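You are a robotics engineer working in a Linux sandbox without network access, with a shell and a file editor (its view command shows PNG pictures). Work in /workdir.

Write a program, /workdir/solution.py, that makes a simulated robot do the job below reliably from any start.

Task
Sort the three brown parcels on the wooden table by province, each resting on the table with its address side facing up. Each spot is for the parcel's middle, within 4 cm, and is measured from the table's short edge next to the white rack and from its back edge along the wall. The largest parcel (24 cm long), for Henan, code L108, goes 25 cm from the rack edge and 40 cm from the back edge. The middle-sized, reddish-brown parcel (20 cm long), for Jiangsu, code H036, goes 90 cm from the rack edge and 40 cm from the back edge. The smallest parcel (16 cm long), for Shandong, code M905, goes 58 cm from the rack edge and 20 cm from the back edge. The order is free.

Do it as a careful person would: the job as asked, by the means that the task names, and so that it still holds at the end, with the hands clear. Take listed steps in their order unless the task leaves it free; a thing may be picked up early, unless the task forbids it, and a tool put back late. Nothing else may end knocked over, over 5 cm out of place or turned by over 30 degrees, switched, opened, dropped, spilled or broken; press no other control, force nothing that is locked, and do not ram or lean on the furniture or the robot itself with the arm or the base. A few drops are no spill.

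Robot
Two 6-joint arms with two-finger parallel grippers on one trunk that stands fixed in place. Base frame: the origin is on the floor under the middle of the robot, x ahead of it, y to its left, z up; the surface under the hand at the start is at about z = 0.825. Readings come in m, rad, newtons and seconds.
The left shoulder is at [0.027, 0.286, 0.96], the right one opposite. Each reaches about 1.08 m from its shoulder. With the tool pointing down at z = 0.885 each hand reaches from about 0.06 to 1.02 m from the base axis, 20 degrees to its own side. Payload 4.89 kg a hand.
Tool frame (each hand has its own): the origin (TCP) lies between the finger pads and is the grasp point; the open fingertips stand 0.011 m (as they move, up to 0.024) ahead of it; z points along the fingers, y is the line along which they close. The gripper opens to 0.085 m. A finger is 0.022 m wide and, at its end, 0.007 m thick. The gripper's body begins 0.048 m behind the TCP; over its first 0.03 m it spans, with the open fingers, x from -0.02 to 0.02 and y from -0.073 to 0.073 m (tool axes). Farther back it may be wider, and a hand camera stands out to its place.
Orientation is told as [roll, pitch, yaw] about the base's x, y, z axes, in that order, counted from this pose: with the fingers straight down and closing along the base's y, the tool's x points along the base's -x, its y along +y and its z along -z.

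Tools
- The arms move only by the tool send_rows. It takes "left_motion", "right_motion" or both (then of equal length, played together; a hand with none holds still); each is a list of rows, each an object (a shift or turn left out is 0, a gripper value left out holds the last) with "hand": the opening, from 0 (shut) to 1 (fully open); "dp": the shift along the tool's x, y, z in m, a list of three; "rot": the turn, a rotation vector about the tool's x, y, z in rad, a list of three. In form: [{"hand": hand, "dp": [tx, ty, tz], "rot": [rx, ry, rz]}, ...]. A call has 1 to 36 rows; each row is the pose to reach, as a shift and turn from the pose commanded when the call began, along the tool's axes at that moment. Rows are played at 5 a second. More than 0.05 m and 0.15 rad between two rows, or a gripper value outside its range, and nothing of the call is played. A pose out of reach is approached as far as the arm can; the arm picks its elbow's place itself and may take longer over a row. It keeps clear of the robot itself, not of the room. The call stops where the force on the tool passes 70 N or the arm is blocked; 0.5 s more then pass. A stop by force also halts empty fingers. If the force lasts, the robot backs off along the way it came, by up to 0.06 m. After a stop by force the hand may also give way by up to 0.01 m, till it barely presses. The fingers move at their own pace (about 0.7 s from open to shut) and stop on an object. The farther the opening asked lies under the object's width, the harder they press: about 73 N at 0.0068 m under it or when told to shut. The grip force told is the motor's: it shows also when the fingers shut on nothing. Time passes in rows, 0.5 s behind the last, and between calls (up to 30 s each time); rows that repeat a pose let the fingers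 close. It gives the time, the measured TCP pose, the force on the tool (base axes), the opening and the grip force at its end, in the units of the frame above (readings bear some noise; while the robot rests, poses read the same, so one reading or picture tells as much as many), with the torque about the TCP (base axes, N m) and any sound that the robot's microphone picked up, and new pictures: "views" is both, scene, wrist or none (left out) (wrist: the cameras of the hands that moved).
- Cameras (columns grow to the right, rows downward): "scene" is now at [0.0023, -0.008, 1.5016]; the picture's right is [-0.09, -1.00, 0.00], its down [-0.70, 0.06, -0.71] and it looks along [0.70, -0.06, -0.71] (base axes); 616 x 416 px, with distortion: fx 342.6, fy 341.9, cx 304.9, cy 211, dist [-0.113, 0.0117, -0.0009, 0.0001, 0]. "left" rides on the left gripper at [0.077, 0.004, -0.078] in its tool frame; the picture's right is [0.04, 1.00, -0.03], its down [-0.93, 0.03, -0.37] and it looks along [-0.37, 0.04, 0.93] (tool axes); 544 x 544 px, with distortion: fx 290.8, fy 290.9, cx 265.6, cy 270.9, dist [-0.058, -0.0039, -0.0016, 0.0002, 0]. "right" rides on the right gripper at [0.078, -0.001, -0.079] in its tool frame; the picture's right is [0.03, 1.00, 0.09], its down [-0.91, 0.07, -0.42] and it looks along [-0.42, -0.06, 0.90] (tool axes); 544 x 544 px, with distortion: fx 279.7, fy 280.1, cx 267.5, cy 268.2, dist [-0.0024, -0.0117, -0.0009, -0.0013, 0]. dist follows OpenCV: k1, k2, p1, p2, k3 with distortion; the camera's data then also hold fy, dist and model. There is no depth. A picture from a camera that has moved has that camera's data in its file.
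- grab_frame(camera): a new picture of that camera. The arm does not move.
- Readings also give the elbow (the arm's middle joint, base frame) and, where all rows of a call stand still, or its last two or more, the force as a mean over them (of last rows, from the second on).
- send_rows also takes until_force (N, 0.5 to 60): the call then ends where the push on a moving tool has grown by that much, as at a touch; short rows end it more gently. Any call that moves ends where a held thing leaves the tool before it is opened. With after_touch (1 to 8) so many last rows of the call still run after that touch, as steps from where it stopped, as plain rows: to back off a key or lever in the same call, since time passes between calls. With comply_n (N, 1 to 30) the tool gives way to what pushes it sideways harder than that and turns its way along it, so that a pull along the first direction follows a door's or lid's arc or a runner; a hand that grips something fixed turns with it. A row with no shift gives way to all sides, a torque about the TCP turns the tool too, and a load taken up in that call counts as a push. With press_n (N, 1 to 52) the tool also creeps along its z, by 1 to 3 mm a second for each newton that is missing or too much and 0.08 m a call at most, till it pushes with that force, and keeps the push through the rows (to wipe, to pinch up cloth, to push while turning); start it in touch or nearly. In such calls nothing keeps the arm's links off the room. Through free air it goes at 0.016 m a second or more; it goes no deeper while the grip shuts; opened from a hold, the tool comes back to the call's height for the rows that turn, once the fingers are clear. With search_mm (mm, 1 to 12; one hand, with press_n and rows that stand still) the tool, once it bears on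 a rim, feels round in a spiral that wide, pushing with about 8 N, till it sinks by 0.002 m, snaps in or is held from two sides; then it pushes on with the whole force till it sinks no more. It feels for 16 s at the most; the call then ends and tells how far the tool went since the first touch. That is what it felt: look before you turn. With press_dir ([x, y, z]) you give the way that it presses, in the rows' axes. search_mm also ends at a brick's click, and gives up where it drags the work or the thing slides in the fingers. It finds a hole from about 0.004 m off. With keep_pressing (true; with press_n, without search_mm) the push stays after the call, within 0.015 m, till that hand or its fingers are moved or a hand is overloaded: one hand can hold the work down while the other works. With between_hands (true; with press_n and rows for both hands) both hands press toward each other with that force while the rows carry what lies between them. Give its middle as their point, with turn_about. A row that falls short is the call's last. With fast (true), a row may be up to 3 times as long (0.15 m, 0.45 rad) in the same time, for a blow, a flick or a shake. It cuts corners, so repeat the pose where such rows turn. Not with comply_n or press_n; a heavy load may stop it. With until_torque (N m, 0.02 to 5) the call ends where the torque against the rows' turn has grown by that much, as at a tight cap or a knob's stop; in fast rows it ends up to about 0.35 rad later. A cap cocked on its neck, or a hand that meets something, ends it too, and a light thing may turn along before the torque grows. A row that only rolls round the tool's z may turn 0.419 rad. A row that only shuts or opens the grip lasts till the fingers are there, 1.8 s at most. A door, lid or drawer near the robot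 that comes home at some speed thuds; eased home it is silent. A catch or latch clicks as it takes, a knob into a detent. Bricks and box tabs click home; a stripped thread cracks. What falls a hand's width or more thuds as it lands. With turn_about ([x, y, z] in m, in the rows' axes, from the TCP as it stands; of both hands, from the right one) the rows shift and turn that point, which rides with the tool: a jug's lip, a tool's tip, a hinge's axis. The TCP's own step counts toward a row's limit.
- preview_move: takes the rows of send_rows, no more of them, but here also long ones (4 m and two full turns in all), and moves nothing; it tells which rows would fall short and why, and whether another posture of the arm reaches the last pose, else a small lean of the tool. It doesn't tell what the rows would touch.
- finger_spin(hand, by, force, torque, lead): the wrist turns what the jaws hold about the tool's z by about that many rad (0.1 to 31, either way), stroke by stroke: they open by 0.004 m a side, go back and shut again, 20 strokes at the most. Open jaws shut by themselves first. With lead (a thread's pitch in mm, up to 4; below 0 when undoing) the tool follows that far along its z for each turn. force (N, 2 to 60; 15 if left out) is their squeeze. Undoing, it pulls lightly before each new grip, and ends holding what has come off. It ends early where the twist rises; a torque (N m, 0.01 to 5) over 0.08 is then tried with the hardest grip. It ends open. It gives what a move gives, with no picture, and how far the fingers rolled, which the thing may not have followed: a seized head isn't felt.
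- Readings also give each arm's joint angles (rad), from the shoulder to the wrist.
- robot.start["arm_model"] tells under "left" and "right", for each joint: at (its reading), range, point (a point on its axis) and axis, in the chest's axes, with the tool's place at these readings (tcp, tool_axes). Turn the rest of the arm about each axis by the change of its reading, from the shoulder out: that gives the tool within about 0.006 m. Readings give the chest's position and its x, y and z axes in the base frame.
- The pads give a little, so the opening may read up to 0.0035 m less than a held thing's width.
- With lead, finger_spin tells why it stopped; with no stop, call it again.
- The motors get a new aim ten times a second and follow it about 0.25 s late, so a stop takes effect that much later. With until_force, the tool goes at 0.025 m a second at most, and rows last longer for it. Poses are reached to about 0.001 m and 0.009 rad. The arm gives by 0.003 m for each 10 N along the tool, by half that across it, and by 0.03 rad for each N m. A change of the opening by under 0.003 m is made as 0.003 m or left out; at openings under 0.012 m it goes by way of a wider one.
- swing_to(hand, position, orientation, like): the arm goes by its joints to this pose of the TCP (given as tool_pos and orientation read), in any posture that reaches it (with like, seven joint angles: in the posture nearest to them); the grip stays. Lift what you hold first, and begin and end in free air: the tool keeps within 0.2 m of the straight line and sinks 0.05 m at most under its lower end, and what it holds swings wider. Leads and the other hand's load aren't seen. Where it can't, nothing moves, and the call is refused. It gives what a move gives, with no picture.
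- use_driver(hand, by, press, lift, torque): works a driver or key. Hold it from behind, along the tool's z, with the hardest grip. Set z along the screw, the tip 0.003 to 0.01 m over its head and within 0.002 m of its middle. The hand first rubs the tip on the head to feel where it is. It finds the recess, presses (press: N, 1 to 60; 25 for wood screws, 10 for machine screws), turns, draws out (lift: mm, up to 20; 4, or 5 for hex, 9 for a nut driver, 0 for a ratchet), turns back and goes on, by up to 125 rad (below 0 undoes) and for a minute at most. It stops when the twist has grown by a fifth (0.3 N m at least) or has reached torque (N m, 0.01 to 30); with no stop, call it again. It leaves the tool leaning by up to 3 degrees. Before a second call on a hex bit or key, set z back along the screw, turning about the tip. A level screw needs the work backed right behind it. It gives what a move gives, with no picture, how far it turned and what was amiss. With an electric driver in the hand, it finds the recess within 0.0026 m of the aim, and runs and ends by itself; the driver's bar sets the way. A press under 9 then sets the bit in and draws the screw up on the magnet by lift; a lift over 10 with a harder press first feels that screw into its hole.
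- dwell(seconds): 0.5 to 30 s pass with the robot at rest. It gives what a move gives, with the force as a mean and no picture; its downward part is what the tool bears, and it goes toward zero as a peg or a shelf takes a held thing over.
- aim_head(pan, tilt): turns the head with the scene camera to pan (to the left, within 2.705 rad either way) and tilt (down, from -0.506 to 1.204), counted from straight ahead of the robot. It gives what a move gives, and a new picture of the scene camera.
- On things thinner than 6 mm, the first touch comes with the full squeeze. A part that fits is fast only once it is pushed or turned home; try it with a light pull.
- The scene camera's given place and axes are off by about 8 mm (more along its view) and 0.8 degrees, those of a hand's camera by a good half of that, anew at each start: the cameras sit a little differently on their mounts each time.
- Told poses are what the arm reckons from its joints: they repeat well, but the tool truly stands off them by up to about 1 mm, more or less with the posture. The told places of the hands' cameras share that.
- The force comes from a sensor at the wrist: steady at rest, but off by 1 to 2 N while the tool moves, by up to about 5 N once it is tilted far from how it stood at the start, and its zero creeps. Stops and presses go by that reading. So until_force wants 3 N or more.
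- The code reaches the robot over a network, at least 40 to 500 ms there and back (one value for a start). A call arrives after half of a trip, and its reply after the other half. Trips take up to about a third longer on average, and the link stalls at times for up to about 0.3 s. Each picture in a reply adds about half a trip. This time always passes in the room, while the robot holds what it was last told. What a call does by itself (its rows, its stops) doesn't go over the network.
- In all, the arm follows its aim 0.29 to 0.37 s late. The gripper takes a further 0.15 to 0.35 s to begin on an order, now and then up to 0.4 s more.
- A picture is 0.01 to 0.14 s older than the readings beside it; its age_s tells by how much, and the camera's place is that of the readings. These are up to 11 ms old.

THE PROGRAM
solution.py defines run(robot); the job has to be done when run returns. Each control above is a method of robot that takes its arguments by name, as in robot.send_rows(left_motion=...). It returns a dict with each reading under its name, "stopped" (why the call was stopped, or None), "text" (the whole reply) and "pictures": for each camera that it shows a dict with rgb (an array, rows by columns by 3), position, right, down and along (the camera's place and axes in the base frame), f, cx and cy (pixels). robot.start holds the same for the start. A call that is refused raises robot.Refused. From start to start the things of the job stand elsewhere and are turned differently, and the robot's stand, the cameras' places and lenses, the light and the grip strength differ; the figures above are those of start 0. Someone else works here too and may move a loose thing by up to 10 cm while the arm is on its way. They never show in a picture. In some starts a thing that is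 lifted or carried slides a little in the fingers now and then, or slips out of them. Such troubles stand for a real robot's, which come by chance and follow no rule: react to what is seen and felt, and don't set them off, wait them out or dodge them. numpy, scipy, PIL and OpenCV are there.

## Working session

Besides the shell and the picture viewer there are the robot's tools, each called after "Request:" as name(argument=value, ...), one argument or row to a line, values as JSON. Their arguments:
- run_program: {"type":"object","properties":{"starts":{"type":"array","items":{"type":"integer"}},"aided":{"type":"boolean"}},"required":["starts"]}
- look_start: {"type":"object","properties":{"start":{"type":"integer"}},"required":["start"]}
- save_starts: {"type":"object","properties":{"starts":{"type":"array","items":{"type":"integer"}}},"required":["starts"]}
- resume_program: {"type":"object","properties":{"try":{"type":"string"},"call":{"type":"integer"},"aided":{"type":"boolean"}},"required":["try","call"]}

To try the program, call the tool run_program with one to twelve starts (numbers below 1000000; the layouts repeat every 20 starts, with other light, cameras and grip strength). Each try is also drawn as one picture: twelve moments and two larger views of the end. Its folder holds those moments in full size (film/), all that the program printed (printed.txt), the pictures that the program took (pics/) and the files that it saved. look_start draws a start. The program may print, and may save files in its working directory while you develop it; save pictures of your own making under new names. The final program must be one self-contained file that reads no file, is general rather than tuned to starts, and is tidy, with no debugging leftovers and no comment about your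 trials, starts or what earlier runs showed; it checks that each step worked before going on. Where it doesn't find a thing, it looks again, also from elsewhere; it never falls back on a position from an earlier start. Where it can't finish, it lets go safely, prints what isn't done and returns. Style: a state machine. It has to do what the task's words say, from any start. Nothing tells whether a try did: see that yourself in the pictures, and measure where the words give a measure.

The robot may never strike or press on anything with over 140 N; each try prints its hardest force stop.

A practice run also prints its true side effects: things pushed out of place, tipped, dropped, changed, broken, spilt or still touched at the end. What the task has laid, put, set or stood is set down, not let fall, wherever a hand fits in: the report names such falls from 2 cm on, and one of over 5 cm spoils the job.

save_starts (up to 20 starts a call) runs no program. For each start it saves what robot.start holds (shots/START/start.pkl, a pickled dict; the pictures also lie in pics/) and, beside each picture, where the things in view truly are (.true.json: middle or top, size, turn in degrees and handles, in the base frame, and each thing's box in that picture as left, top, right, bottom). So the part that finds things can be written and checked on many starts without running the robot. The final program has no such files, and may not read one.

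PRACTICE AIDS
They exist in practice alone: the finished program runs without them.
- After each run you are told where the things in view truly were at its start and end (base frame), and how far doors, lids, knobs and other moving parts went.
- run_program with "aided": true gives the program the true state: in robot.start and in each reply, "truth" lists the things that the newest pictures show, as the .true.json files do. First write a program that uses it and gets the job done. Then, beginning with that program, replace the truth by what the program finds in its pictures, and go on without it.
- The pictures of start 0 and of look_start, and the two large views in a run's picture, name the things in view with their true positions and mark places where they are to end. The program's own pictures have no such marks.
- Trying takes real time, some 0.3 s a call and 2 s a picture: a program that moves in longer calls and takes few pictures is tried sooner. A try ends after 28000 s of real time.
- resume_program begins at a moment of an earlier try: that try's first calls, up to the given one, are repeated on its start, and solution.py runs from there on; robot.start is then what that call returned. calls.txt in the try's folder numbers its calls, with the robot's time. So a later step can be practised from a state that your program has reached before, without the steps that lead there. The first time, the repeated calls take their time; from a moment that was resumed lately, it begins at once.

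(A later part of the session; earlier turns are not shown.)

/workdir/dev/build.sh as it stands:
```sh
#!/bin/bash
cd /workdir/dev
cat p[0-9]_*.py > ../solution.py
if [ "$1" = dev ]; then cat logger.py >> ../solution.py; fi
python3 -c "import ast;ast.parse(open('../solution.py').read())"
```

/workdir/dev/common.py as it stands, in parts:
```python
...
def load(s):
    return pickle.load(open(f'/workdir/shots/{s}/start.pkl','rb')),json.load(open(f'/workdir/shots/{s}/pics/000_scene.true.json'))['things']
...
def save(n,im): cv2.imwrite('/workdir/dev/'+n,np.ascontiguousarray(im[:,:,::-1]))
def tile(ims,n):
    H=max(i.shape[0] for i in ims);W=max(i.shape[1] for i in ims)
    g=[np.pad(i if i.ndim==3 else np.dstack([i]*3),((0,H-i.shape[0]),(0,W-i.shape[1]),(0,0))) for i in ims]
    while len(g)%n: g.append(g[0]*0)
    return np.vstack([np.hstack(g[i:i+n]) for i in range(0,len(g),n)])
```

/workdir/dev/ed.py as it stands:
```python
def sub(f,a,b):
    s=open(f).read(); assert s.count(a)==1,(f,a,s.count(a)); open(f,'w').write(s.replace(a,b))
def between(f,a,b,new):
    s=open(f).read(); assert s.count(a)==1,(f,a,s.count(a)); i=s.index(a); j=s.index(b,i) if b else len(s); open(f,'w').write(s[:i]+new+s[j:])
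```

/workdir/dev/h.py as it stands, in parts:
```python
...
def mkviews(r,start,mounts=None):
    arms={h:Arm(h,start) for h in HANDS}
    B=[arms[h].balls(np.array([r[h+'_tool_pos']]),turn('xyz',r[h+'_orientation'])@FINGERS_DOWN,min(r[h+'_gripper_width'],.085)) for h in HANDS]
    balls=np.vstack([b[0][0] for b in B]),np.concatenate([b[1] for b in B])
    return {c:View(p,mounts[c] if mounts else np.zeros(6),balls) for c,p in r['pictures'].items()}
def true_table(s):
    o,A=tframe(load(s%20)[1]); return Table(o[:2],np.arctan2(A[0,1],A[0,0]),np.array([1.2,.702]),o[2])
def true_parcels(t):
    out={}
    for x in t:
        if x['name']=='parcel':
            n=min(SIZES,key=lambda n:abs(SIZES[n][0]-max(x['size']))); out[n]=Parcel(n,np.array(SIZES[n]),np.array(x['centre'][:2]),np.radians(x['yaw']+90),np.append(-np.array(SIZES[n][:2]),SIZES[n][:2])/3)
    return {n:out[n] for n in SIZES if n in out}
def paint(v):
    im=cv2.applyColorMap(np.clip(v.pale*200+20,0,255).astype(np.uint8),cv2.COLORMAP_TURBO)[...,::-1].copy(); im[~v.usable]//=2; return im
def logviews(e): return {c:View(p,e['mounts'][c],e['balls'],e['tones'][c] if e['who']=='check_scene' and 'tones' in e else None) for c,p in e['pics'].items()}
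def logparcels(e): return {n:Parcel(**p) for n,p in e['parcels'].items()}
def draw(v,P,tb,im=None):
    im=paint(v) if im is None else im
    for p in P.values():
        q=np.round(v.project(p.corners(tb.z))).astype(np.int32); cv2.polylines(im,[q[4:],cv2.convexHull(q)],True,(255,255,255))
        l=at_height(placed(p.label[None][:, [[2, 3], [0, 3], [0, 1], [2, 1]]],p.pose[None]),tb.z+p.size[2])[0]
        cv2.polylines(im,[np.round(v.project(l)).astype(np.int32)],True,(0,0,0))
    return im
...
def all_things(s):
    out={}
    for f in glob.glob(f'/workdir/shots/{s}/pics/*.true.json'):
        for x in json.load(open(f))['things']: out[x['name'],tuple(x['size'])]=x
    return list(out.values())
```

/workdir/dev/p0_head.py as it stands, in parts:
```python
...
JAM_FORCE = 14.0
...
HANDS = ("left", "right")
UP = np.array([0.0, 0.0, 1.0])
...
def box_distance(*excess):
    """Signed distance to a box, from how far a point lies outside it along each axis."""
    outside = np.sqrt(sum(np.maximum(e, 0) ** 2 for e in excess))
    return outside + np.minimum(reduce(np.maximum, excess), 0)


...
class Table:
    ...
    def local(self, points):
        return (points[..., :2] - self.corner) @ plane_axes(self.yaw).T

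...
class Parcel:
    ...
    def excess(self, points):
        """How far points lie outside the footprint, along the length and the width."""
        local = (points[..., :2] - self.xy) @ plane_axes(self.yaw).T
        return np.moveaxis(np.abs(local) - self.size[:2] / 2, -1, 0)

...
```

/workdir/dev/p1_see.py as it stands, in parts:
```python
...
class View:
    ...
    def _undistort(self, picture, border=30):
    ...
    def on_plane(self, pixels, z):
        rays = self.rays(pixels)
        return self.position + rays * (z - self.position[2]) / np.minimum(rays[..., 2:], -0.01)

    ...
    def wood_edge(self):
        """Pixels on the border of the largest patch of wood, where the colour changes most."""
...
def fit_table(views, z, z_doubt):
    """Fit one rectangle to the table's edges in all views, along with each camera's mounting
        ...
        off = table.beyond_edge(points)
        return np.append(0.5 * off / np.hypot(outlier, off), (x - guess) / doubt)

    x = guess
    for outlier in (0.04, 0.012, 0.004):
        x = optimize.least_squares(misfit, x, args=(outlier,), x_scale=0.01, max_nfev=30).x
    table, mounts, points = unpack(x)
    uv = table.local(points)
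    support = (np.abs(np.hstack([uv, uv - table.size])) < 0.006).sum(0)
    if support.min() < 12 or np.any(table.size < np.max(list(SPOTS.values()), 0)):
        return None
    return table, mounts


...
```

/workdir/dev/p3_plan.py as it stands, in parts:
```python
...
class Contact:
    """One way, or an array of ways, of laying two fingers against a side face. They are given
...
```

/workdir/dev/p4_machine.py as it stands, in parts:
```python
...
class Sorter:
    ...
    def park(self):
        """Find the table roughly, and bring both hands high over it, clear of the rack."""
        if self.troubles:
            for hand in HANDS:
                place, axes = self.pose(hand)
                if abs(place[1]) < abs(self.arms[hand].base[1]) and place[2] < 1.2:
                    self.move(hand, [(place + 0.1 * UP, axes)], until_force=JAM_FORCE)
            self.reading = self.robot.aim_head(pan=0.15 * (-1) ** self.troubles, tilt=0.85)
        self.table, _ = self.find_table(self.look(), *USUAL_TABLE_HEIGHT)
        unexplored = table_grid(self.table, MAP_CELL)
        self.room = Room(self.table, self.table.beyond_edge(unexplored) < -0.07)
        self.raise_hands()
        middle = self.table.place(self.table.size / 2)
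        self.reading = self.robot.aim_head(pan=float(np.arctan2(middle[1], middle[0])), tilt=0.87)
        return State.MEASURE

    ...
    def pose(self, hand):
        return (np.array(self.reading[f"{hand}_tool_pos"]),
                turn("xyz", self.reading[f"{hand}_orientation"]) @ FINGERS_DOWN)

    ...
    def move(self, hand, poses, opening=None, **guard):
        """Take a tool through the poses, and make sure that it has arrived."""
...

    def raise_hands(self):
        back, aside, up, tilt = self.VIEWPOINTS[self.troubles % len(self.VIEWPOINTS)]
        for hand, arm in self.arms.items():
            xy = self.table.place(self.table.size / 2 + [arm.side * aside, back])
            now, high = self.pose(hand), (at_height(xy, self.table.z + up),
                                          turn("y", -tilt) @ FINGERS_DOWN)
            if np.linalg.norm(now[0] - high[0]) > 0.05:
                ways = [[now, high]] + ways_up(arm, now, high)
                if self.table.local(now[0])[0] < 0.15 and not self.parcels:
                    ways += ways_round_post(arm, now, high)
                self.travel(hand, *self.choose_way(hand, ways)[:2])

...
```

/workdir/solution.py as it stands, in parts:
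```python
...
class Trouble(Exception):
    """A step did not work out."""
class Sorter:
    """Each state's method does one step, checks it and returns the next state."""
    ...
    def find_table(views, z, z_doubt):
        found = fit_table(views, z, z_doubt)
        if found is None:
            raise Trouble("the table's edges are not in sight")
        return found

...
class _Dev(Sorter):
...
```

Request:
run_program(
  starts=[117,111,125,144,0,158],
  aided=true,
)

```text
start 117: the program ran to its end; ended at 258 s after 117 calls; force stops 0; side effects: none; picture: runs/022_start117/film.png
truly, at the start (base frame, m): parcel middle [0.853, -0.404, 0.809], turned 69.0 degrees; wooden table top [0.668, 0.041, 0.753], turned -86.0 degrees; parcel middle [0.798, 0.191, 0.813], turned 16.0 degrees; parcel middle [0.601, -0.088, 0.79], turned 70.0 degrees; pen pot middle [0.764, 0.485, 0.802], turned 81.0 degrees
truly, at the end (base frame, m): parcel middle [0.641, -0.31, 0.809], turned 67.0 degrees; wooden table top [0.668, 0.041, 0.753], turned -86.0 degrees; parcel middle [0.594, 0.335, 0.813], turned 34.0 degrees; parcel middle [0.822, 0.023, 0.79], turned 20.0 degrees
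  t45 est H(-1,0,-1) J(0,2,0) S(-2,1,0) -> J l 8cm/0 tilt0 cpu3 APPROACH: Jiangsu H036 is not where it was expected
  t69 est H(-2,0,-1) J(0,4,0) S(-3,1,0) -> J l 9cm/0 tilt0 cpu1 end J(-1,4,0) F1
  t103 est H(-2,0,-1) J(-1,3,0) S(-2,1,0) -> J l 10cm/14 tilt0 cpu1 end J(3,2,0) F1
  t138 est H(-1,0,-1) J(0,2,0) S(-3,1,1) -> S l 8cm/0 tilt0 cpu0 end S(0,-1,0) F1
  t171 est H(-1,0,-1) J(-2,3,0) S(-3,0,0) -> S r 20cm/-51 tilt0 cpu0 end S(-2,8,0) F1
  t215 est H(-1,0,-1) J(0,2,0) S(-3,1,0) -> H r 22cm/-2 tilt25 cpu0 end H(1,0,-1) F2
  t258 est H(0,0,-1) J(-1,3,0) S(-2,1,0) 
Henan L108: address up, 0.2 cm from its spot
Jiangsu H036: address up, 0.6 cm from its spot
Shandong M905: address up, 0.7 cm from its spot

start 111: the program ran to its end; ended at 345 s after 145 calls; force stops 0; side effects: none; picture: runs/022_start111/film.png
truly, at the start (base frame, m): parcel middle [0.846, -0.248, 0.812], turned -26.0 degrees; wooden table top [0.607, 0.035, 0.756], turned -85.0 degrees; parcel middle [0.822, 0.356, 0.816], turned 20.0 degrees; parcel middle [0.79, 0.103, 0.793], turned 105.0 degrees; pen pot middle [0.405, -0.515, 0.805], turned 141.0 degrees; roll of bin bags middle [0.648, 0.558, 0.851], turned 69.0 degrees
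truly, at the end (base frame, m): parcel middle [0.586, -0.32, 0.812], turned -45.0 degrees; wooden table top [0.607, 0.035, 0.756], turned -85.0 degrees; parcel middle [0.527, 0.333, 0.816], turned -23.0 degrees; parcel middle [0.756, 0.029, 0.793], turned 90.0 degrees
  t40 est H(-3,0,-1) J(-1,-2,1) S(-5,-3,0) -> H r 16cm/0 tilt25 cpu2 end H(-3,-9,1) F4
  t83 est H(-2,0,-1) J(-1,-2,1) S(-5,-3,0) -> H r 19cm/-14 tilt0 cpu3 end H(-4,4,0) F3
  t129 est H(-3,0,-1) J(-1,-2,1) S(-5,-3,0) -> J l 8cm/17 tilt25 cpu0 PUSH: something new stands near the way
  t188 est H(-2,0,-1) J(-1,-4,0) S(-5,-3,0) -> J l 22cm/-44 tilt0 cpu0 end J(11,17,-4) F2
  t236 est H(-2,0,-1) J(0,-3,0) S(-6,-3,0) -> J l 2cm/0 tilt0 cpu0 end J(0,0,0) F1
  t271 est H(-2,0,-1) J(-1,-3,0) S(-5,-3,0) -> S l 6cm/-8 tilt0 cpu0 end S(-8,0,0) F2
  t305 est H(-2,0,-1) J(-2,-3,0) S(0,-1,0) -> S l 5cm/-6 tilt22 cpu0 end S(0,0,0) F6
  t344 est H(-2,0,-1) J(-2,-3,0) S(-5,-2,1) 
Henan L108: address up, 0.4 cm from its spot
Jiangsu H036: address up, 0.5 cm from its spot
Shandong M905: address up, 0.5 cm from its spot

start 125: the program ran to its end; ended at 380 s after 157 calls; force stops 0; side effects: none; picture: runs/022_start125/film.png
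truly, at the start (base frame, m): parcel middle [0.901, -0.23, 0.805], turned 167.0 degrees; parcel middle [0.867, 0.39, 0.809], turned -33.0 degrees; parcel middle [0.59, 0.04, 0.786], turned 117.0 degrees; kitchen roll middle [0.45, 0.514, 0.864], turned 68.0 degrees; roll of bin bags middle [0.708, 0.582, 0.844], turned -113.0 degrees; pen pot middle [0.805, 0.188, 0.798], turned -166.0 degrees
truly, at the end (base frame, m): parcel middle [0.635, -0.309, 0.805], turned -169.0 degrees; wooden table top [0.672, 0.04, 0.749], turned -88.0 degrees; parcel middle [0.617, 0.358, 0.809], turned -88.0 degrees; parcel middle [0.826, 0.023, 0.786], turned 77.0 degrees
  t51 est H(1,-8,-1) J(5,-4,-3) S(0,-3,0) -> H r 11cm/0 tilt22 cpu7 [stop [0.1, -0.2, 0.1]] LOWER: the right hand fell 5.1 cm short (stopped in row 9 (right hand): the force on the tool changed)
  t89 est H(1,-6,-1) J(5,-3,-3) S(0,-5,0) -> H r 14cm/0 tilt16 cpu2 end H(3,0,0) F2
  t130 est H(1,-4,-2) J(5,-3,-3) S(0,-6,0) -> H r 18cm/26 tilt0 cpu0 end H(0,1,0) F1
  t172 est H(0,-11,-1) J(5,-3,-3) S(0,-6,0) -> J l 5cm/-11 tilt31 cpu0 end J(4,-2,-5) F2
  t213 est H(1,-11,-1) J(7,-4,-1) S(0,-6,0) -> J l 1cm/-1 tilt0 cpu0 end J(1,0,0) F1
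  t248 est H(1,-11,0) J(5,-4,0) S(0,-6,0) -> J l 22cm/-44 tilt0 cpu0 end J(2,-18,-1) F1
  t299 est H(0,-11,-1) J(4,-8,0) S(0,-7,0) -> S l 2cm/0 tilt0 cpu0 end S(-2,-2,0) F1
  t332 est H(0,-11,-1) J(4,-7,0) S(0,-7,0) -> S l 22cm/-43 tilt0 cpu0 end S(0,4,-1) F1
  t379 est H(0,-10,-1) J(4,-7,0) S(0,-6,0) 
Henan L108: address up, 1.3 cm from its spot
Jiangsu H036: address up, 0.8 cm from its spot
Shandong M905: address up, 1.1 cm from its spot

start 144: the program ran to its end; ended at 249 s after 117 calls; force stops 0; side effects: none; picture: runs/022_start144/film.png
truly, at the start (base frame, m): parcel middle [0.877, -0.198, 0.801], turned -50.0 degrees; wooden table top [0.667, 0.097, 0.745], turned -83.0 degrees; parcel middle [0.774, 0.612, 0.805], turned -89.0 degrees; parcel middle [0.729, 0.114, 0.782], turned -89.0 degrees; kitchen roll middle [0.903, 0.335, 0.86], turned 107.0 degrees
truly, at the end (base frame, m): parcel middle [0.665, -0.261, 0.801], turned -71.0 degrees; wooden table top [0.667, 0.097, 0.745], turned -83.0 degrees; parcel middle [0.594, 0.385, 0.805], turned -52.0 degrees; parcel middle [0.832, 0.098, 0.782], turned -108.0 degrees
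  t48 est H(9,-5,0) J(7,2,1) S(2,-1,0) -> H r 7cm/0 tilt11 cpu0 APPROACH: Henan L108 is not where it was expected
  t67 est H(6,-6,0) J(6,7,0) S(2,0,0) -> H r 2cm/0 tilt0 cpu0 end H(0,0,0) F4
  t98 est H(5,-5,0) J(7,8,0) S(1,0,0) -> H r 15cm/-26 tilt16 cpu0 end H(4,2,-6) F1
  t138 est H(5,-5,-1) J(7,8,0) S(2,0,0) -> J l 13cm/12 tilt0 cpu0 end J(9,1,0) F2
  t174 est H(7,-6,0) J(11,4,1) S(3,0,0) -> J l 23cm/23 tilt22 cpu0 end J(-1,2,0) F2
  t214 est H(5,-6,0) J(5,0,0) S(3,0,0) -> S l 9cm/-24 tilt0 cpu0 end S(-3,-2,-4) F2
  t248 est H(4,-6,0) J(5,1,0) S(6,0,2) 
Henan L108: address up, 1.0 cm from its spot
Jiangsu H036: address up, 0.8 cm from its spot
Shandong M905: address up, 1.1 cm from its spot

start 0: the program ran to its end; ended at 312 s after 131 calls; force stops 0; side effects: none; picture: runs/022_start0/film.png
truly, at the start (base frame, m): parcel middle [0.787, -0.534, 0.809], turned 161.0 degrees; wooden table top [0.655, -0.05, 0.753], turned -95.0 degrees; parcel middle [0.748, 0.152, 0.813], turned 145.0 degrees; parcel middle [0.641, -0.173, 0.79], turned 98.0 degrees
truly, at the end (base frame, m): parcel middle [0.562, -0.387, 0.809], turned 134.0 degrees; wooden table top [0.655, -0.05, 0.753], turned -95.0 degrees; parcel middle [0.627, 0.258, 0.813], turned 156.0 degrees; parcel middle [0.795, -0.078, 0.79], turned 140.0 degrees
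  t66 est H(-7,0,-1) J(-8,1,1) S(-11,0,0) -> J l 15cm/-17 tilt0 cpu0 APPROACH: Jiangsu H036 is not where it was expected
  t90 est H(-9,-4,0) J(-7,0,0) S(-10,0,-1) -> J l 14cm/0 tilt0 cpu0 end J(-1,-1,0) F3
  t130 est H(-9,-3,0) J(-8,3,0) S(-10,0,-1) -> J l 6cm/13 tilt0 cpu0 end J(-8,3,0) F2
  t164 est H(-8,-3,0) J(-8,2,1) S(-9,0,0) -> S r 18cm/46 tilt0 cpu0 end S(-2,-1,3) F1
  t208 est H(-8,-4,0) J(-9,2,1) S(-11,0,0) -> H r 26cm/-31 tilt25 cpu0 [stop [1.0, -0.3, 0.6]] end H(13,7,-6) F9
  t261 est H(-7,-2,-1) J(-8,1,1) S(-11,0,0) -> H r 2cm/-2 tilt0 cpu0 end H(-5,3,0) F3
  t311 est H(-7,-2,-1) J(-9,2,1) S(-11,0,0) 
Henan L108: address up, 0.8 cm from its spot
Jiangsu H036: address up, 0.6 cm from its spot
Shandong M905: address up, 0.8 cm from its spot

start 158: the program ran to its end; ended at 223 s after 103 calls; force stops 0; side effects: none; picture: runs/022_start158/film.png
truly, at the start (base frame, m): parcel middle [0.701, -0.417, 0.801], turned -151.0 degrees; wooden table top [0.677, -0.055, 0.745], turned -96.0 degrees; parcel middle [0.693, 0.134, 0.805], turned -67.0 degrees; parcel middle [0.612, -0.164, 0.782], turned -92.0 degrees
truly, at the end (base frame, m): parcel middle [0.588, -0.392, 0.801], turned -146.0 degrees; wooden table top [0.677, -0.055, 0.745], turned -96.0 degrees; parcel middle [0.669, 0.252, 0.805], turned -84.0 degrees; parcel middle [0.825, -0.09, 0.782], turned -50.0 degrees
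  t43 est H(-1,-3,0) J(1,-3,0) S(-3,-1,0) -> J l 12cm/-16 tilt0 cpu0 end J(-5,0,0) F0
  t76 est H(-1,-3,0) J(2,-2,-1) S(-3,-1,0) -> S r 22cm/40 tilt0 cpu0 end S(13,-16,1) F1
  t118 est H(-1,-3,0) J(2,-3,-1) S(-3,-4,0) -> H r 8cm/0 tilt0 cpu0 end H(1,-2,0) F1
  t163 est H(0,-1,-1) J(2,-2,-1) S(-3,-4,0) -> H r 7cm/6 tilt25 cpu0 end H(0,-1,-1) F4
  t194 est H(0,0,0) J(2,-3,-1) S(-3,-4,0) -> S l 2cm/2 tilt0 cpu0 end S(-5,-4,0) F1
  t223 est H(0,0,0) J(2,-3,-1) S(-3,-5,0) 
Henan L108: address up, 0.3 cm from its spot
Jiangsu H036: address up, 0.8 cm from its spot
Shandong M905: address up, 0.5 cm from its spot
```

```bash
cd /workdir/dev && export OMP_NUM_THREADS=1; python3 - <<'EOF'
from h import *
ims=[]; d=load(0)[0]
for f in ('018_start5','022_start125'):
    L=pickle.load(open(f'../runs/{f}/log.pkl','rb')); e=L[3]; st=e['stroke']; c=Contact(**st['contact']); tb=Table(**e['table']); TP=true_parcels(e['truth']); TT=true_table(5)
    C,R=e['balls']; C,R=C[len(R)//2:],R[len(R)//2:]; p=TP[st['name']]
    print(f,'heading',np.degrees(st['track'][0,2]-tb.yaw)%360,'rise',c.rise,'z axis',c.axes[:,2].round(2),'x',c.axes[:,0].round(2),'true uv',TT.local(p.xy))
    for j in (0,1,6,7): print('  tip',j,'to true parcel',box_distance(*p.excess(C[j])).round(4),'est',box_distance(*logparcels(e)[st['name']].excess(C[j])).round(4),'z',(C[j,2]-tb.z).round(3))
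    print('  wall',(TT.local(C)[:,1]-R).min(), true_parcels(L[4]['truth'])[st['name']].xy-p.xy)
    v=logviews(e)['right']; ims.append(draw(v,logparcels(e),tb,np.clip(v._undistort(e['pics']['right'])*1.7,0,255).astype(np.uint8)))
L=pickle.load(open(f'../runs/022_start111/log.pkl','rb'))
for i,e in enumerate(L[:16]): print(i,e['who'],[(x['name'][:3],x['centre'][:2]) for x in e['truth'] or [] if x['name'] not in('parcel','wooden table')], true_parcels(e['truth'] or []).get('Jiangsu H036') and true_parcels(e['truth'])['Jiangsu H036'].xy)
save('v.png',np.hstack(ims))
EOF
```

```text
018_start5 heading 160.65265447812067 rise 0.08087499511106985 z axis [-0.19  0.37 -0.91] x [-0.98  0.    0.21] true uv [0.32317249 0.13256236]
  tip 0 to true parcel 0.0327 est 0.0379 z 0.186
  tip 1 to true parcel 0.021 est 0.0262 z 0.183
  tip 6 to true parcel 0.0467 est 0.0451 z 0.152
  tip 7 to true parcel 0.035 est 0.0334 z 0.15
  wall 0.026171759963945 [-0.044  0.087]
022_start125 heading 164.20595075853808 rise 0.08282648749239586 z axis [ 0.    0.39 -0.92] x [-1.  0.  0.] true uv [0.32317249 0.13256236]
  tip 0 to true parcel 0.0283 est 0.0373 z 0.185
  tip 1 to true parcel 0.0163 est 0.0253 z 0.185
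  tip 6 to true parcel 0.0301 est 0.037 z 0.149
  tip 7 to true parcel 0.0181 est 0.025 z 0.149
  wall 0.033523001205914865 [-0.048  0.064]
0 park [('pen', [0.405, -0.515]), ('rol', [0.648, 0.558])] [0.822 0.356]
1 measure [] [0.822 0.356]
2 survey [] [0.822 0.356]
3 check_scene [] [0.822 0.356]
4 check_scene [] [0.822 0.356]
5 check_scene [] [0.822 0.356]
6 survey [] [0.822 0.356]
7 check_scene [] [0.822 0.356]
8 check_scene [] [0.822 0.356]
9 check_scene [('pen', [0.405, -0.515])] [0.822 0.356]
10 survey [] [0.822 0.356]
11 check_scene [('rol', [0.648, 0.558])] [0.822 0.356]
12 check_scene [] [0.758 0.321]
13 survey [] [0.758 0.321]
14 check_scene [('rol', [0.648, 0.558])] [0.758 0.321]
15 check_scene [('rol', [0.648, 0.558])] [0.758 0.321]
```

View /workdir/dev/v.png

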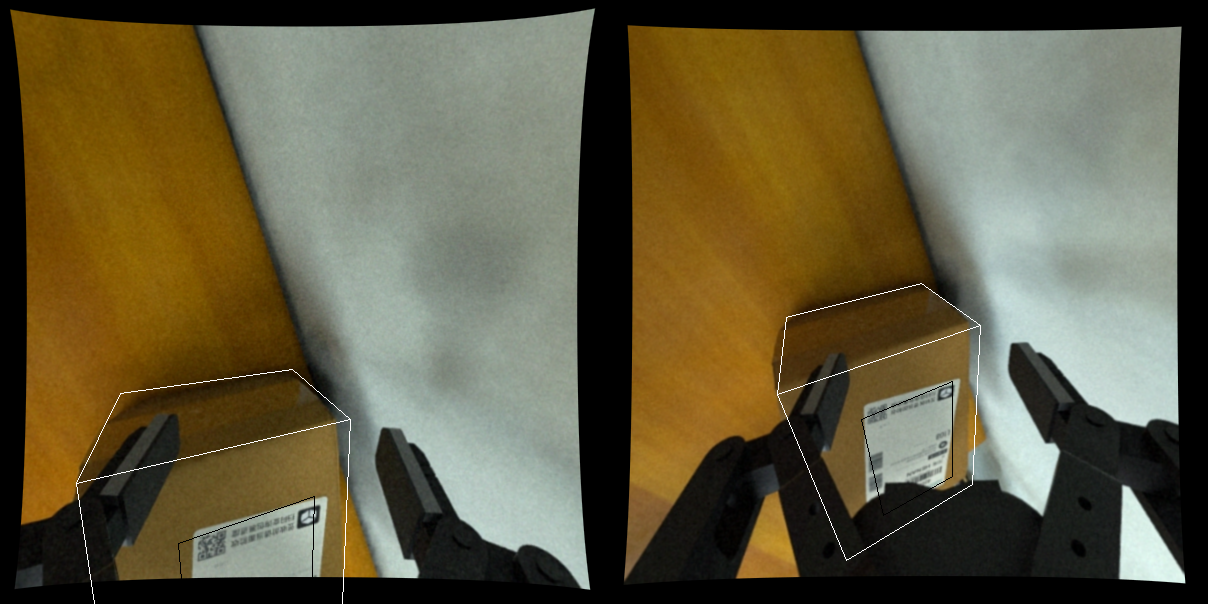

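```bash
cd /workdir/dev && export OMP_NUM_THREADS=1; python3 - <<'EOF'
from h import *
d,_=load(117); V=mkviews(d,d); ims=[]
for c,v in V.items():
    im=paint(v)
    for q in v.wood_edge(): cv2.circle(im,tuple(np.round(q).astype(int)),2,(255,255,255),-1)
    ims.append(im[:476,:604])
ims+=[d['pictures'][c]['rgb'][:476,:604] for c in V]
print(d['left_tool_pos'],d['right_tool_pos'],d['head pan, tilt'])
save('v.png',cv2.resize(tile(ims,3),None,fx=.7,fy=.7,interpolation=cv2.INTER_AREA))
EOF
```

```text
[0.679, 0.2098, 1.0041] [0.4036, -0.6331, 0.9816] [0.059, 0.785]
```

View /workdir/dev/v.png

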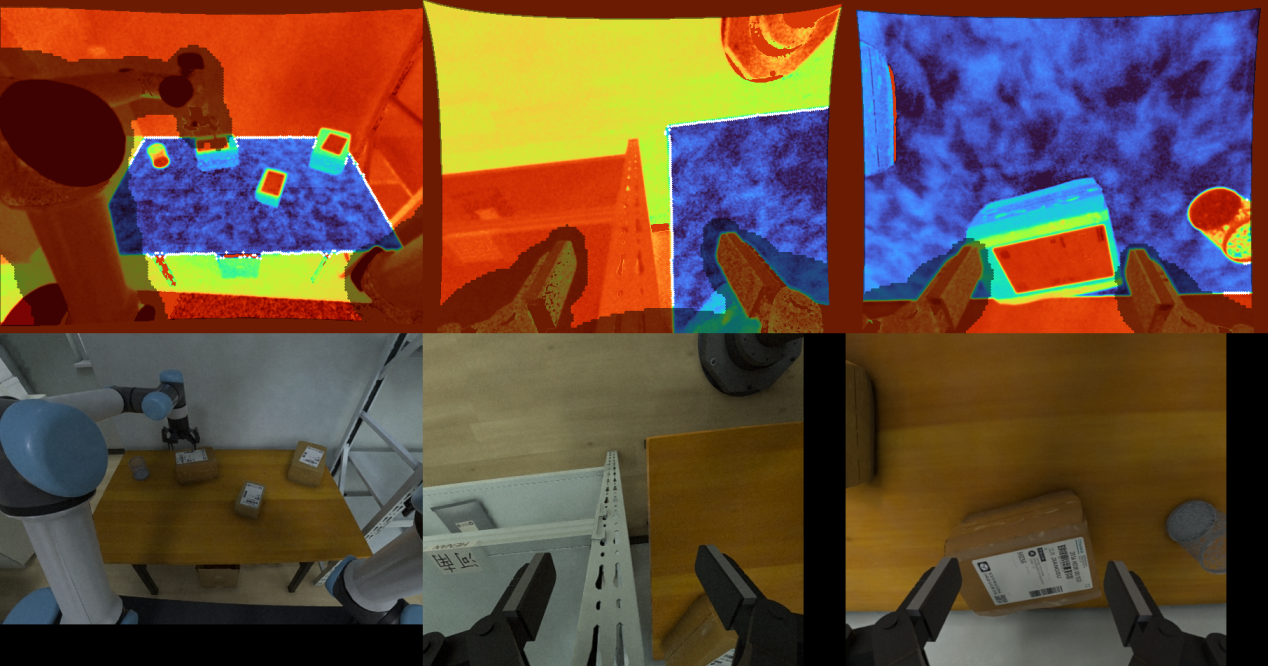

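```bash
cd /workdir/dev && export OMP_NUM_THREADS=1; cat > e.py <<'EOF'
from ed import *
sub('p1_see.py','''    support = (np.abs(np.hstack([uv, uv - table.size])) < 0.006).sum(0)
    if support.min() < 12 or''','''    rack, back, _, front = (np.abs(np.hstack([uv, uv - table.size])) < 0.006).sum(0)
    if min(rack, back, front) < 12 or''')
EOF
python3 e.py; cat > t12.py <<'EOF'
from h import *
R=[]
for s in eval(sys.argv[1]):
  d,_=load(s); V=mkviews(d,d); f=fit_table(V,.75,.02); T=true_table(s)
  if f is None: print(s,'none'); continue
  tb=f[0]; uv=tb.local(np.concatenate([v.on_plane(v.wood_edge(),tb.z) for v in V.values()]))
  R.append(np.r_[s,(np.abs(np.hstack([uv, uv - tb.size])) < 0.006).sum(0),tb.size,d['left_tool_pos'],d['right_tool_pos'],T.local(tb.corner),np.abs(d['left_orientation']).max(),np.abs(d['right_orientation']).max()])
R=np.array(R); np.set_printoptions(suppress=True,linewidth=170,precision=2); print(np.percentile(R,[0,3,10,50,90,100],axis=0)); print(R[R[:,1].argsort()[:4]])
EOF
python3 t12.py "list(range(20))+list(range(100,160))"
```

```text
[[  0.    12.    32.    11.    51.     1.15   0.68   0.47   0.05   0.98   0.28  -0.89   0.97  -0.03  -0.03   0.     0.  ]
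 [  2.37  27.96  38.74  17.    65.     1.17   0.7    0.5    0.09   0.98   0.31  -0.63   0.98  -0.02  -0.03   0.     0.  ]
 [  7.9   62.8   50.    35.6   75.8    1.18   0.7    0.53   0.12   0.99   0.4   -0.56   0.99  -0.02  -0.02   0.     0.  ]
 [119.5  108.5  100.5   96.   126.5    1.21   0.72   0.58   0.24   1.03   0.6   -0.33   1.03  -0.    -0.     0.     0.  ]
 [151.1  145.1  170.5  140.2  316.7    1.23   0.73   0.68   0.37   1.07   0.68  -0.17   1.07   0.01   0.01   0.     0.  ]
 [159.   161.   288.   156.   419.     1.25   0.74   0.7    0.51   1.09   0.72  -0.05   1.12   0.02   0.03   0.01   0.  ]]
[[150.    12.   139.   146.    65.     1.22   0.71   0.58   0.25   1.02   0.72  -0.34   0.99  -0.01  -0.01   0.     0.  ]
 [112.    16.    73.   136.    96.     1.22   0.72   0.55   0.12   1.09   0.68  -0.34   0.99  -0.01  -0.     0.     0.  ]
 [130.    25.    63.   144.   143.     1.23   0.73   0.54   0.16   1.07   0.56  -0.26   1.03  -0.02  -0.02   0.     0.  ]
 [118.    33.   163.    95.   301.     1.2    0.71   0.55   0.09   1.07   0.62  -0.34   1.01   0.     0.     0.     0.  ]]
```

Request:
save_starts(
  starts=[160,161,162,163,164,165,166,167,168,169,170,171,172,173,174,175,176,177,178,179],
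)

```text
shots/160: start.pkl, pics/000_scene.true.json, pics/000_right.true.json, pics/000_left.true.json
shots/161: start.pkl, pics/000_scene.true.json, pics/000_right.true.json, pics/000_left.true.json
shots/162: start.pkl, pics/000_scene.true.json, pics/000_right.true.json, pics/000_left.true.json
shots/163: start.pkl, pics/000_scene.true.json, pics/000_right.true.json, pics/000_left.true.json
shots/164: start.pkl, pics/000_scene.true.json, pics/000_right.true.json, pics/000_left.true.json
shots/165: start.pkl, pics/000_scene.true.json, pics/000_right.true.json, pics/000_left.true.json
shots/166: start.pkl, pics/000_scene.true.json, pics/000_right.true.json, pics/000_left.true.json
shots/167: start.pkl, pics/000_scene.true.json, pics/000_right.true.json, pics/000_left.true.json
shots/168: start.pkl, pics/000_scene.true.json, pics/000_right.true.json, pics/000_left.true.json
shots/169: start.pkl, pics/000_scene.true.json, pics/000_right.true.json, pics/000_left.true.json
shots/170: start.pkl, pics/000_scene.true.json, pics/000_right.true.json, pics/000_left.true.json
shots/171: start.pkl, pics/000_scene.true.json, pics/000_right.true.json, pics/000_left.true.json
shots/172: start.pkl, pics/000_scene.true.json, pics/000_right.true.json, pics/000_left.true.json
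shots/173: start.pkl, pics/000_scene.true.json, pics/000_right.true.json, pics/000_left.true.json
shots/174: start.pkl, pics/000_scene.true.json, pics/000_right.true.json, pics/000_left.true.json
shots/175: start.pkl, pics/000_scene.true.json, pics/000_right.true.json, pics/000_left.true.json
shots/176: start.pkl, pics/000_scene.true.json, pics/000_right.true.json, pics/000_left.true.json
shots/177: start.pkl, pics/000_scene.true.json, pics/000_right.true.json, pics/000_left.true.json
shots/178: start.pkl, pics/000_scene.true.json, pics/000_right.true.json, pics/000_left.true.json
shots/179: start.pkl, pics/000_scene.true.json, pics/000_right.true.json, pics/000_left.true.json
```

Request:
save_starts(
  starts=[180,181,182,183,184,185,186,187,188,189,190,191,192,193,194,195,196,197,198,199],
)

```text
shots/180: start.pkl, pics/000_scene.true.json, pics/000_right.true.json, pics/000_left.true.json
shots/181: start.pkl, pics/000_scene.true.json, pics/000_right.true.json, pics/000_left.true.json
shots/182: start.pkl, pics/000_scene.true.json, pics/000_right.true.json, pics/000_left.true.json
shots/183: start.pkl, pics/000_scene.true.json, pics/000_right.true.json, pics/000_left.true.json
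shots/184: start.pkl, pics/000_scene.true.json, pics/000_right.true.json, pics/000_left.true.json
shots/185: start.pkl, pics/000_scene.true.json, pics/000_right.true.json, pics/000_left.true.json
shots/186: start.pkl, pics/000_scene.true.json, pics/000_right.true.json, pics/000_left.true.json
shots/187: start.pkl, pics/000_scene.true.json, pics/000_right.true.json, pics/000_left.true.json
shots/188: start.pkl, pics/000_scene.true.json, pics/000_right.true.json, pics/000_left.true.json
shots/189: start.pkl, pics/000_scene.true.json, pics/000_right.true.json, pics/000_left.true.json
shots/190: start.pkl, pics/000_scene.true.json, pics/000_right.true.json, pics/000_left.true.json
shots/191: start.pkl, pics/000_scene.true.json, pics/000_right.true.json, pics/000_left.true.json
shots/192: start.pkl, pics/000_scene.true.json, pics/000_right.true.json, pics/000_left.true.json
shots/193: start.pkl, pics/000_scene.true.json, pics/000_right.true.json, pics/000_left.true.json
shots/194: start.pkl, pics/000_scene.true.json, pics/000_right.true.json, pics/000_left.true.json
shots/195: start.pkl, pics/000_scene.true.json, pics/000_right.true.json, pics/000_left.true.json
shots/196: start.pkl, pics/000_scene.true.json, pics/000_right.true.json, pics/000_left.true.json
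shots/197: start.pkl, pics/000_scene.true.json, pics/000_right.true.json, pics/000_left.true.json
shots/198: start.pkl, pics/000_scene.true.json, pics/000_right.true.json, pics/000_left.true.json
shots/199: start.pkl, pics/000_scene.true.json, pics/000_right.true.json, pics/000_left.true.json
```

Request:
save_starts(
  starts=[900000,900001,900002,900003,900004,900005,900006,900007,900008,900009,900010,900011,900012,900013,900014,900015,900016,900017,900018,900019],
)

```text
shots/900000: start.pkl, pics/000_scene.true.json, pics/000_right.true.json, pics/000_left.true.json
shots/900001: start.pkl, pics/000_scene.true.json, pics/000_right.true.json, pics/000_left.true.json
shots/900002: start.pkl, pics/000_scene.true.json, pics/000_right.true.json, pics/000_left.true.json
shots/900003: start.pkl, pics/000_scene.true.json, pics/000_right.true.json, pics/000_left.true.json
shots/900004: start.pkl, pics/000_scene.true.json, pics/000_right.true.json, pics/000_left.true.json
shots/900005: start.pkl, pics/000_scene.true.json, pics/000_right.true.json, pics/000_left.true.json
shots/900006: start.pkl, pics/000_scene.true.json, pics/000_right.true.json, pics/000_left.true.json
shots/900007: start.pkl, pics/000_scene.true.json, pics/000_right.true.json, pics/000_left.true.json
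shots/900008: start.pkl, pics/000_scene.true.json, pics/000_right.true.json, pics/000_left.true.json
shots/900009: start.pkl, pics/000_scene.true.json, pics/000_right.true.json, pics/000_left.true.json
shots/900010: start.pkl, pics/000_scene.true.json, pics/000_right.true.json, pics/000_left.true.json
shots/900011: start.pkl, pics/000_scene.true.json, pics/000_right.true.json, pics/000_left.true.json
shots/900012: start.pkl, pics/000_scene.true.json, pics/000_right.true.json, pics/000_left.true.json
shots/900013: start.pkl, pics/000_scene.true.json, pics/000_right.true.json, pics/000_left.true.json
shots/900014: start.pkl, pics/000_scene.true.json, pics/000_right.true.json, pics/000_left.true.json
shots/900015: start.pkl, pics/000_scene.true.json, pics/000_right.true.json, pics/000_left.true.json
shots/900016: start.pkl, pics/000_scene.true.json, pics/000_right.true.json, pics/000_left.true.json
shots/900017: start.pkl, pics/000_scene.true.json, pics/000_right.true.json, pics/000_left.true.json
shots/900018: start.pkl, pics/000_scene.true.json, pics/000_right.true.json, pics/000_left.true.json
shots/900019: start.pkl, pics/000_scene.true.json, pics/000_right.true.json, pics/000_left.true.json
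```

```bash
cd /workdir/dev && export OMP_NUM_THREADS=1; cat > e.py <<'EOF'
from ed import *
f='p4_machine.py'
between(f,'''            for hand in HANDS:
                place, axes = self.pose(hand)
                if abs''','        self.table, _ = self.find_table','''            self.clear_the_view()
''')
sub(f,'''    def raise_hands(self):''','''    def clear_the_view(self):
        """Without knowing the table: lift the hands that are well off the rack, and turn the head."""
        for hand, arm in self.arms.items():
            place, axes = self.pose(hand)
            if arm.side * (place - arm.base)[1] < 0.2:
                way = [(place + 0.08 * UP, axes), (arm.base + [0.48, 0, 0.35], axes)]
                self.move(hand, way, until_force=JAM_FORCE)
        self.reading = self.robot.aim_head(pan=0.15 * (-1) ** self.troubles, tilt=0.85)

    def raise_hands(self):''')
EOF
python3 e.py; (python3 t5.py "range(160,190)" > a.txt & python3 t5.py "list(range(190,200))+list(range(900000,900020))" > b.txt; wait); cat a.txt b.txt;  python3 - <<'EOF'
from h import *
print(max(np.abs(p.xy-true_parcels(load(s%20)[1])[n].xy).max() for s in list(range(160,200))+list(range(900000,900020)) for n,p in true_parcels(all_things(s)).items()))
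EOF
```

```text
163 corner [ -3 -16] z -11 | right uvz [-0.04  0.65  0.31] way[3] True -10 true [-27  58]
164 corner [-1  1] z -9 | right uvz [-0.02  0.68  0.37] way[3] True 8 true [ 9 58]
165 corner [2 6] z 0 | right uvz [-0.02  0.64  0.32] way[3] True -37 true [-28  57]
184 corner [-1 -1] z -11 | right uvz [-0.02  0.67  0.34] way[3] True -2 true [-3 57]
185 corner [-1  6] z -2 | right uvz [-0.03  0.64  0.25] way[3] True -34 true [-27  57]
197 corner [-3 -8] z -2 | right uvz [-0.05  0.67  0.31] way[3] True 1 true [-6 57]
900003 corner [  8 -38] z -25 | right uvz [-0.04  0.65  0.31] way[3] True 11 true [-27  57]
900005 corner [-8 -8] z -3 | right uvz [-0.03  0.65  0.23] way[3] True -15 true [-23  57]
900010 corner [-14 -30] z -20
900011 corner [-2 -5] z -2 | right uvz [-0.01  0.61  0.27] way[3] True -27 true [-31  57]
0.0010000000000000009
```

```bash
cd /workdir/dev && ./build.sh dev && cat >> ../solution.py <<'EOF'
def _ft(self,views,z,d):
    if not self.troubles: raise Trouble('forced')
    return Sorter.find_table(views,z,d)
_Dev.find_table=_ft
EOF
```

```text
(no output)
```

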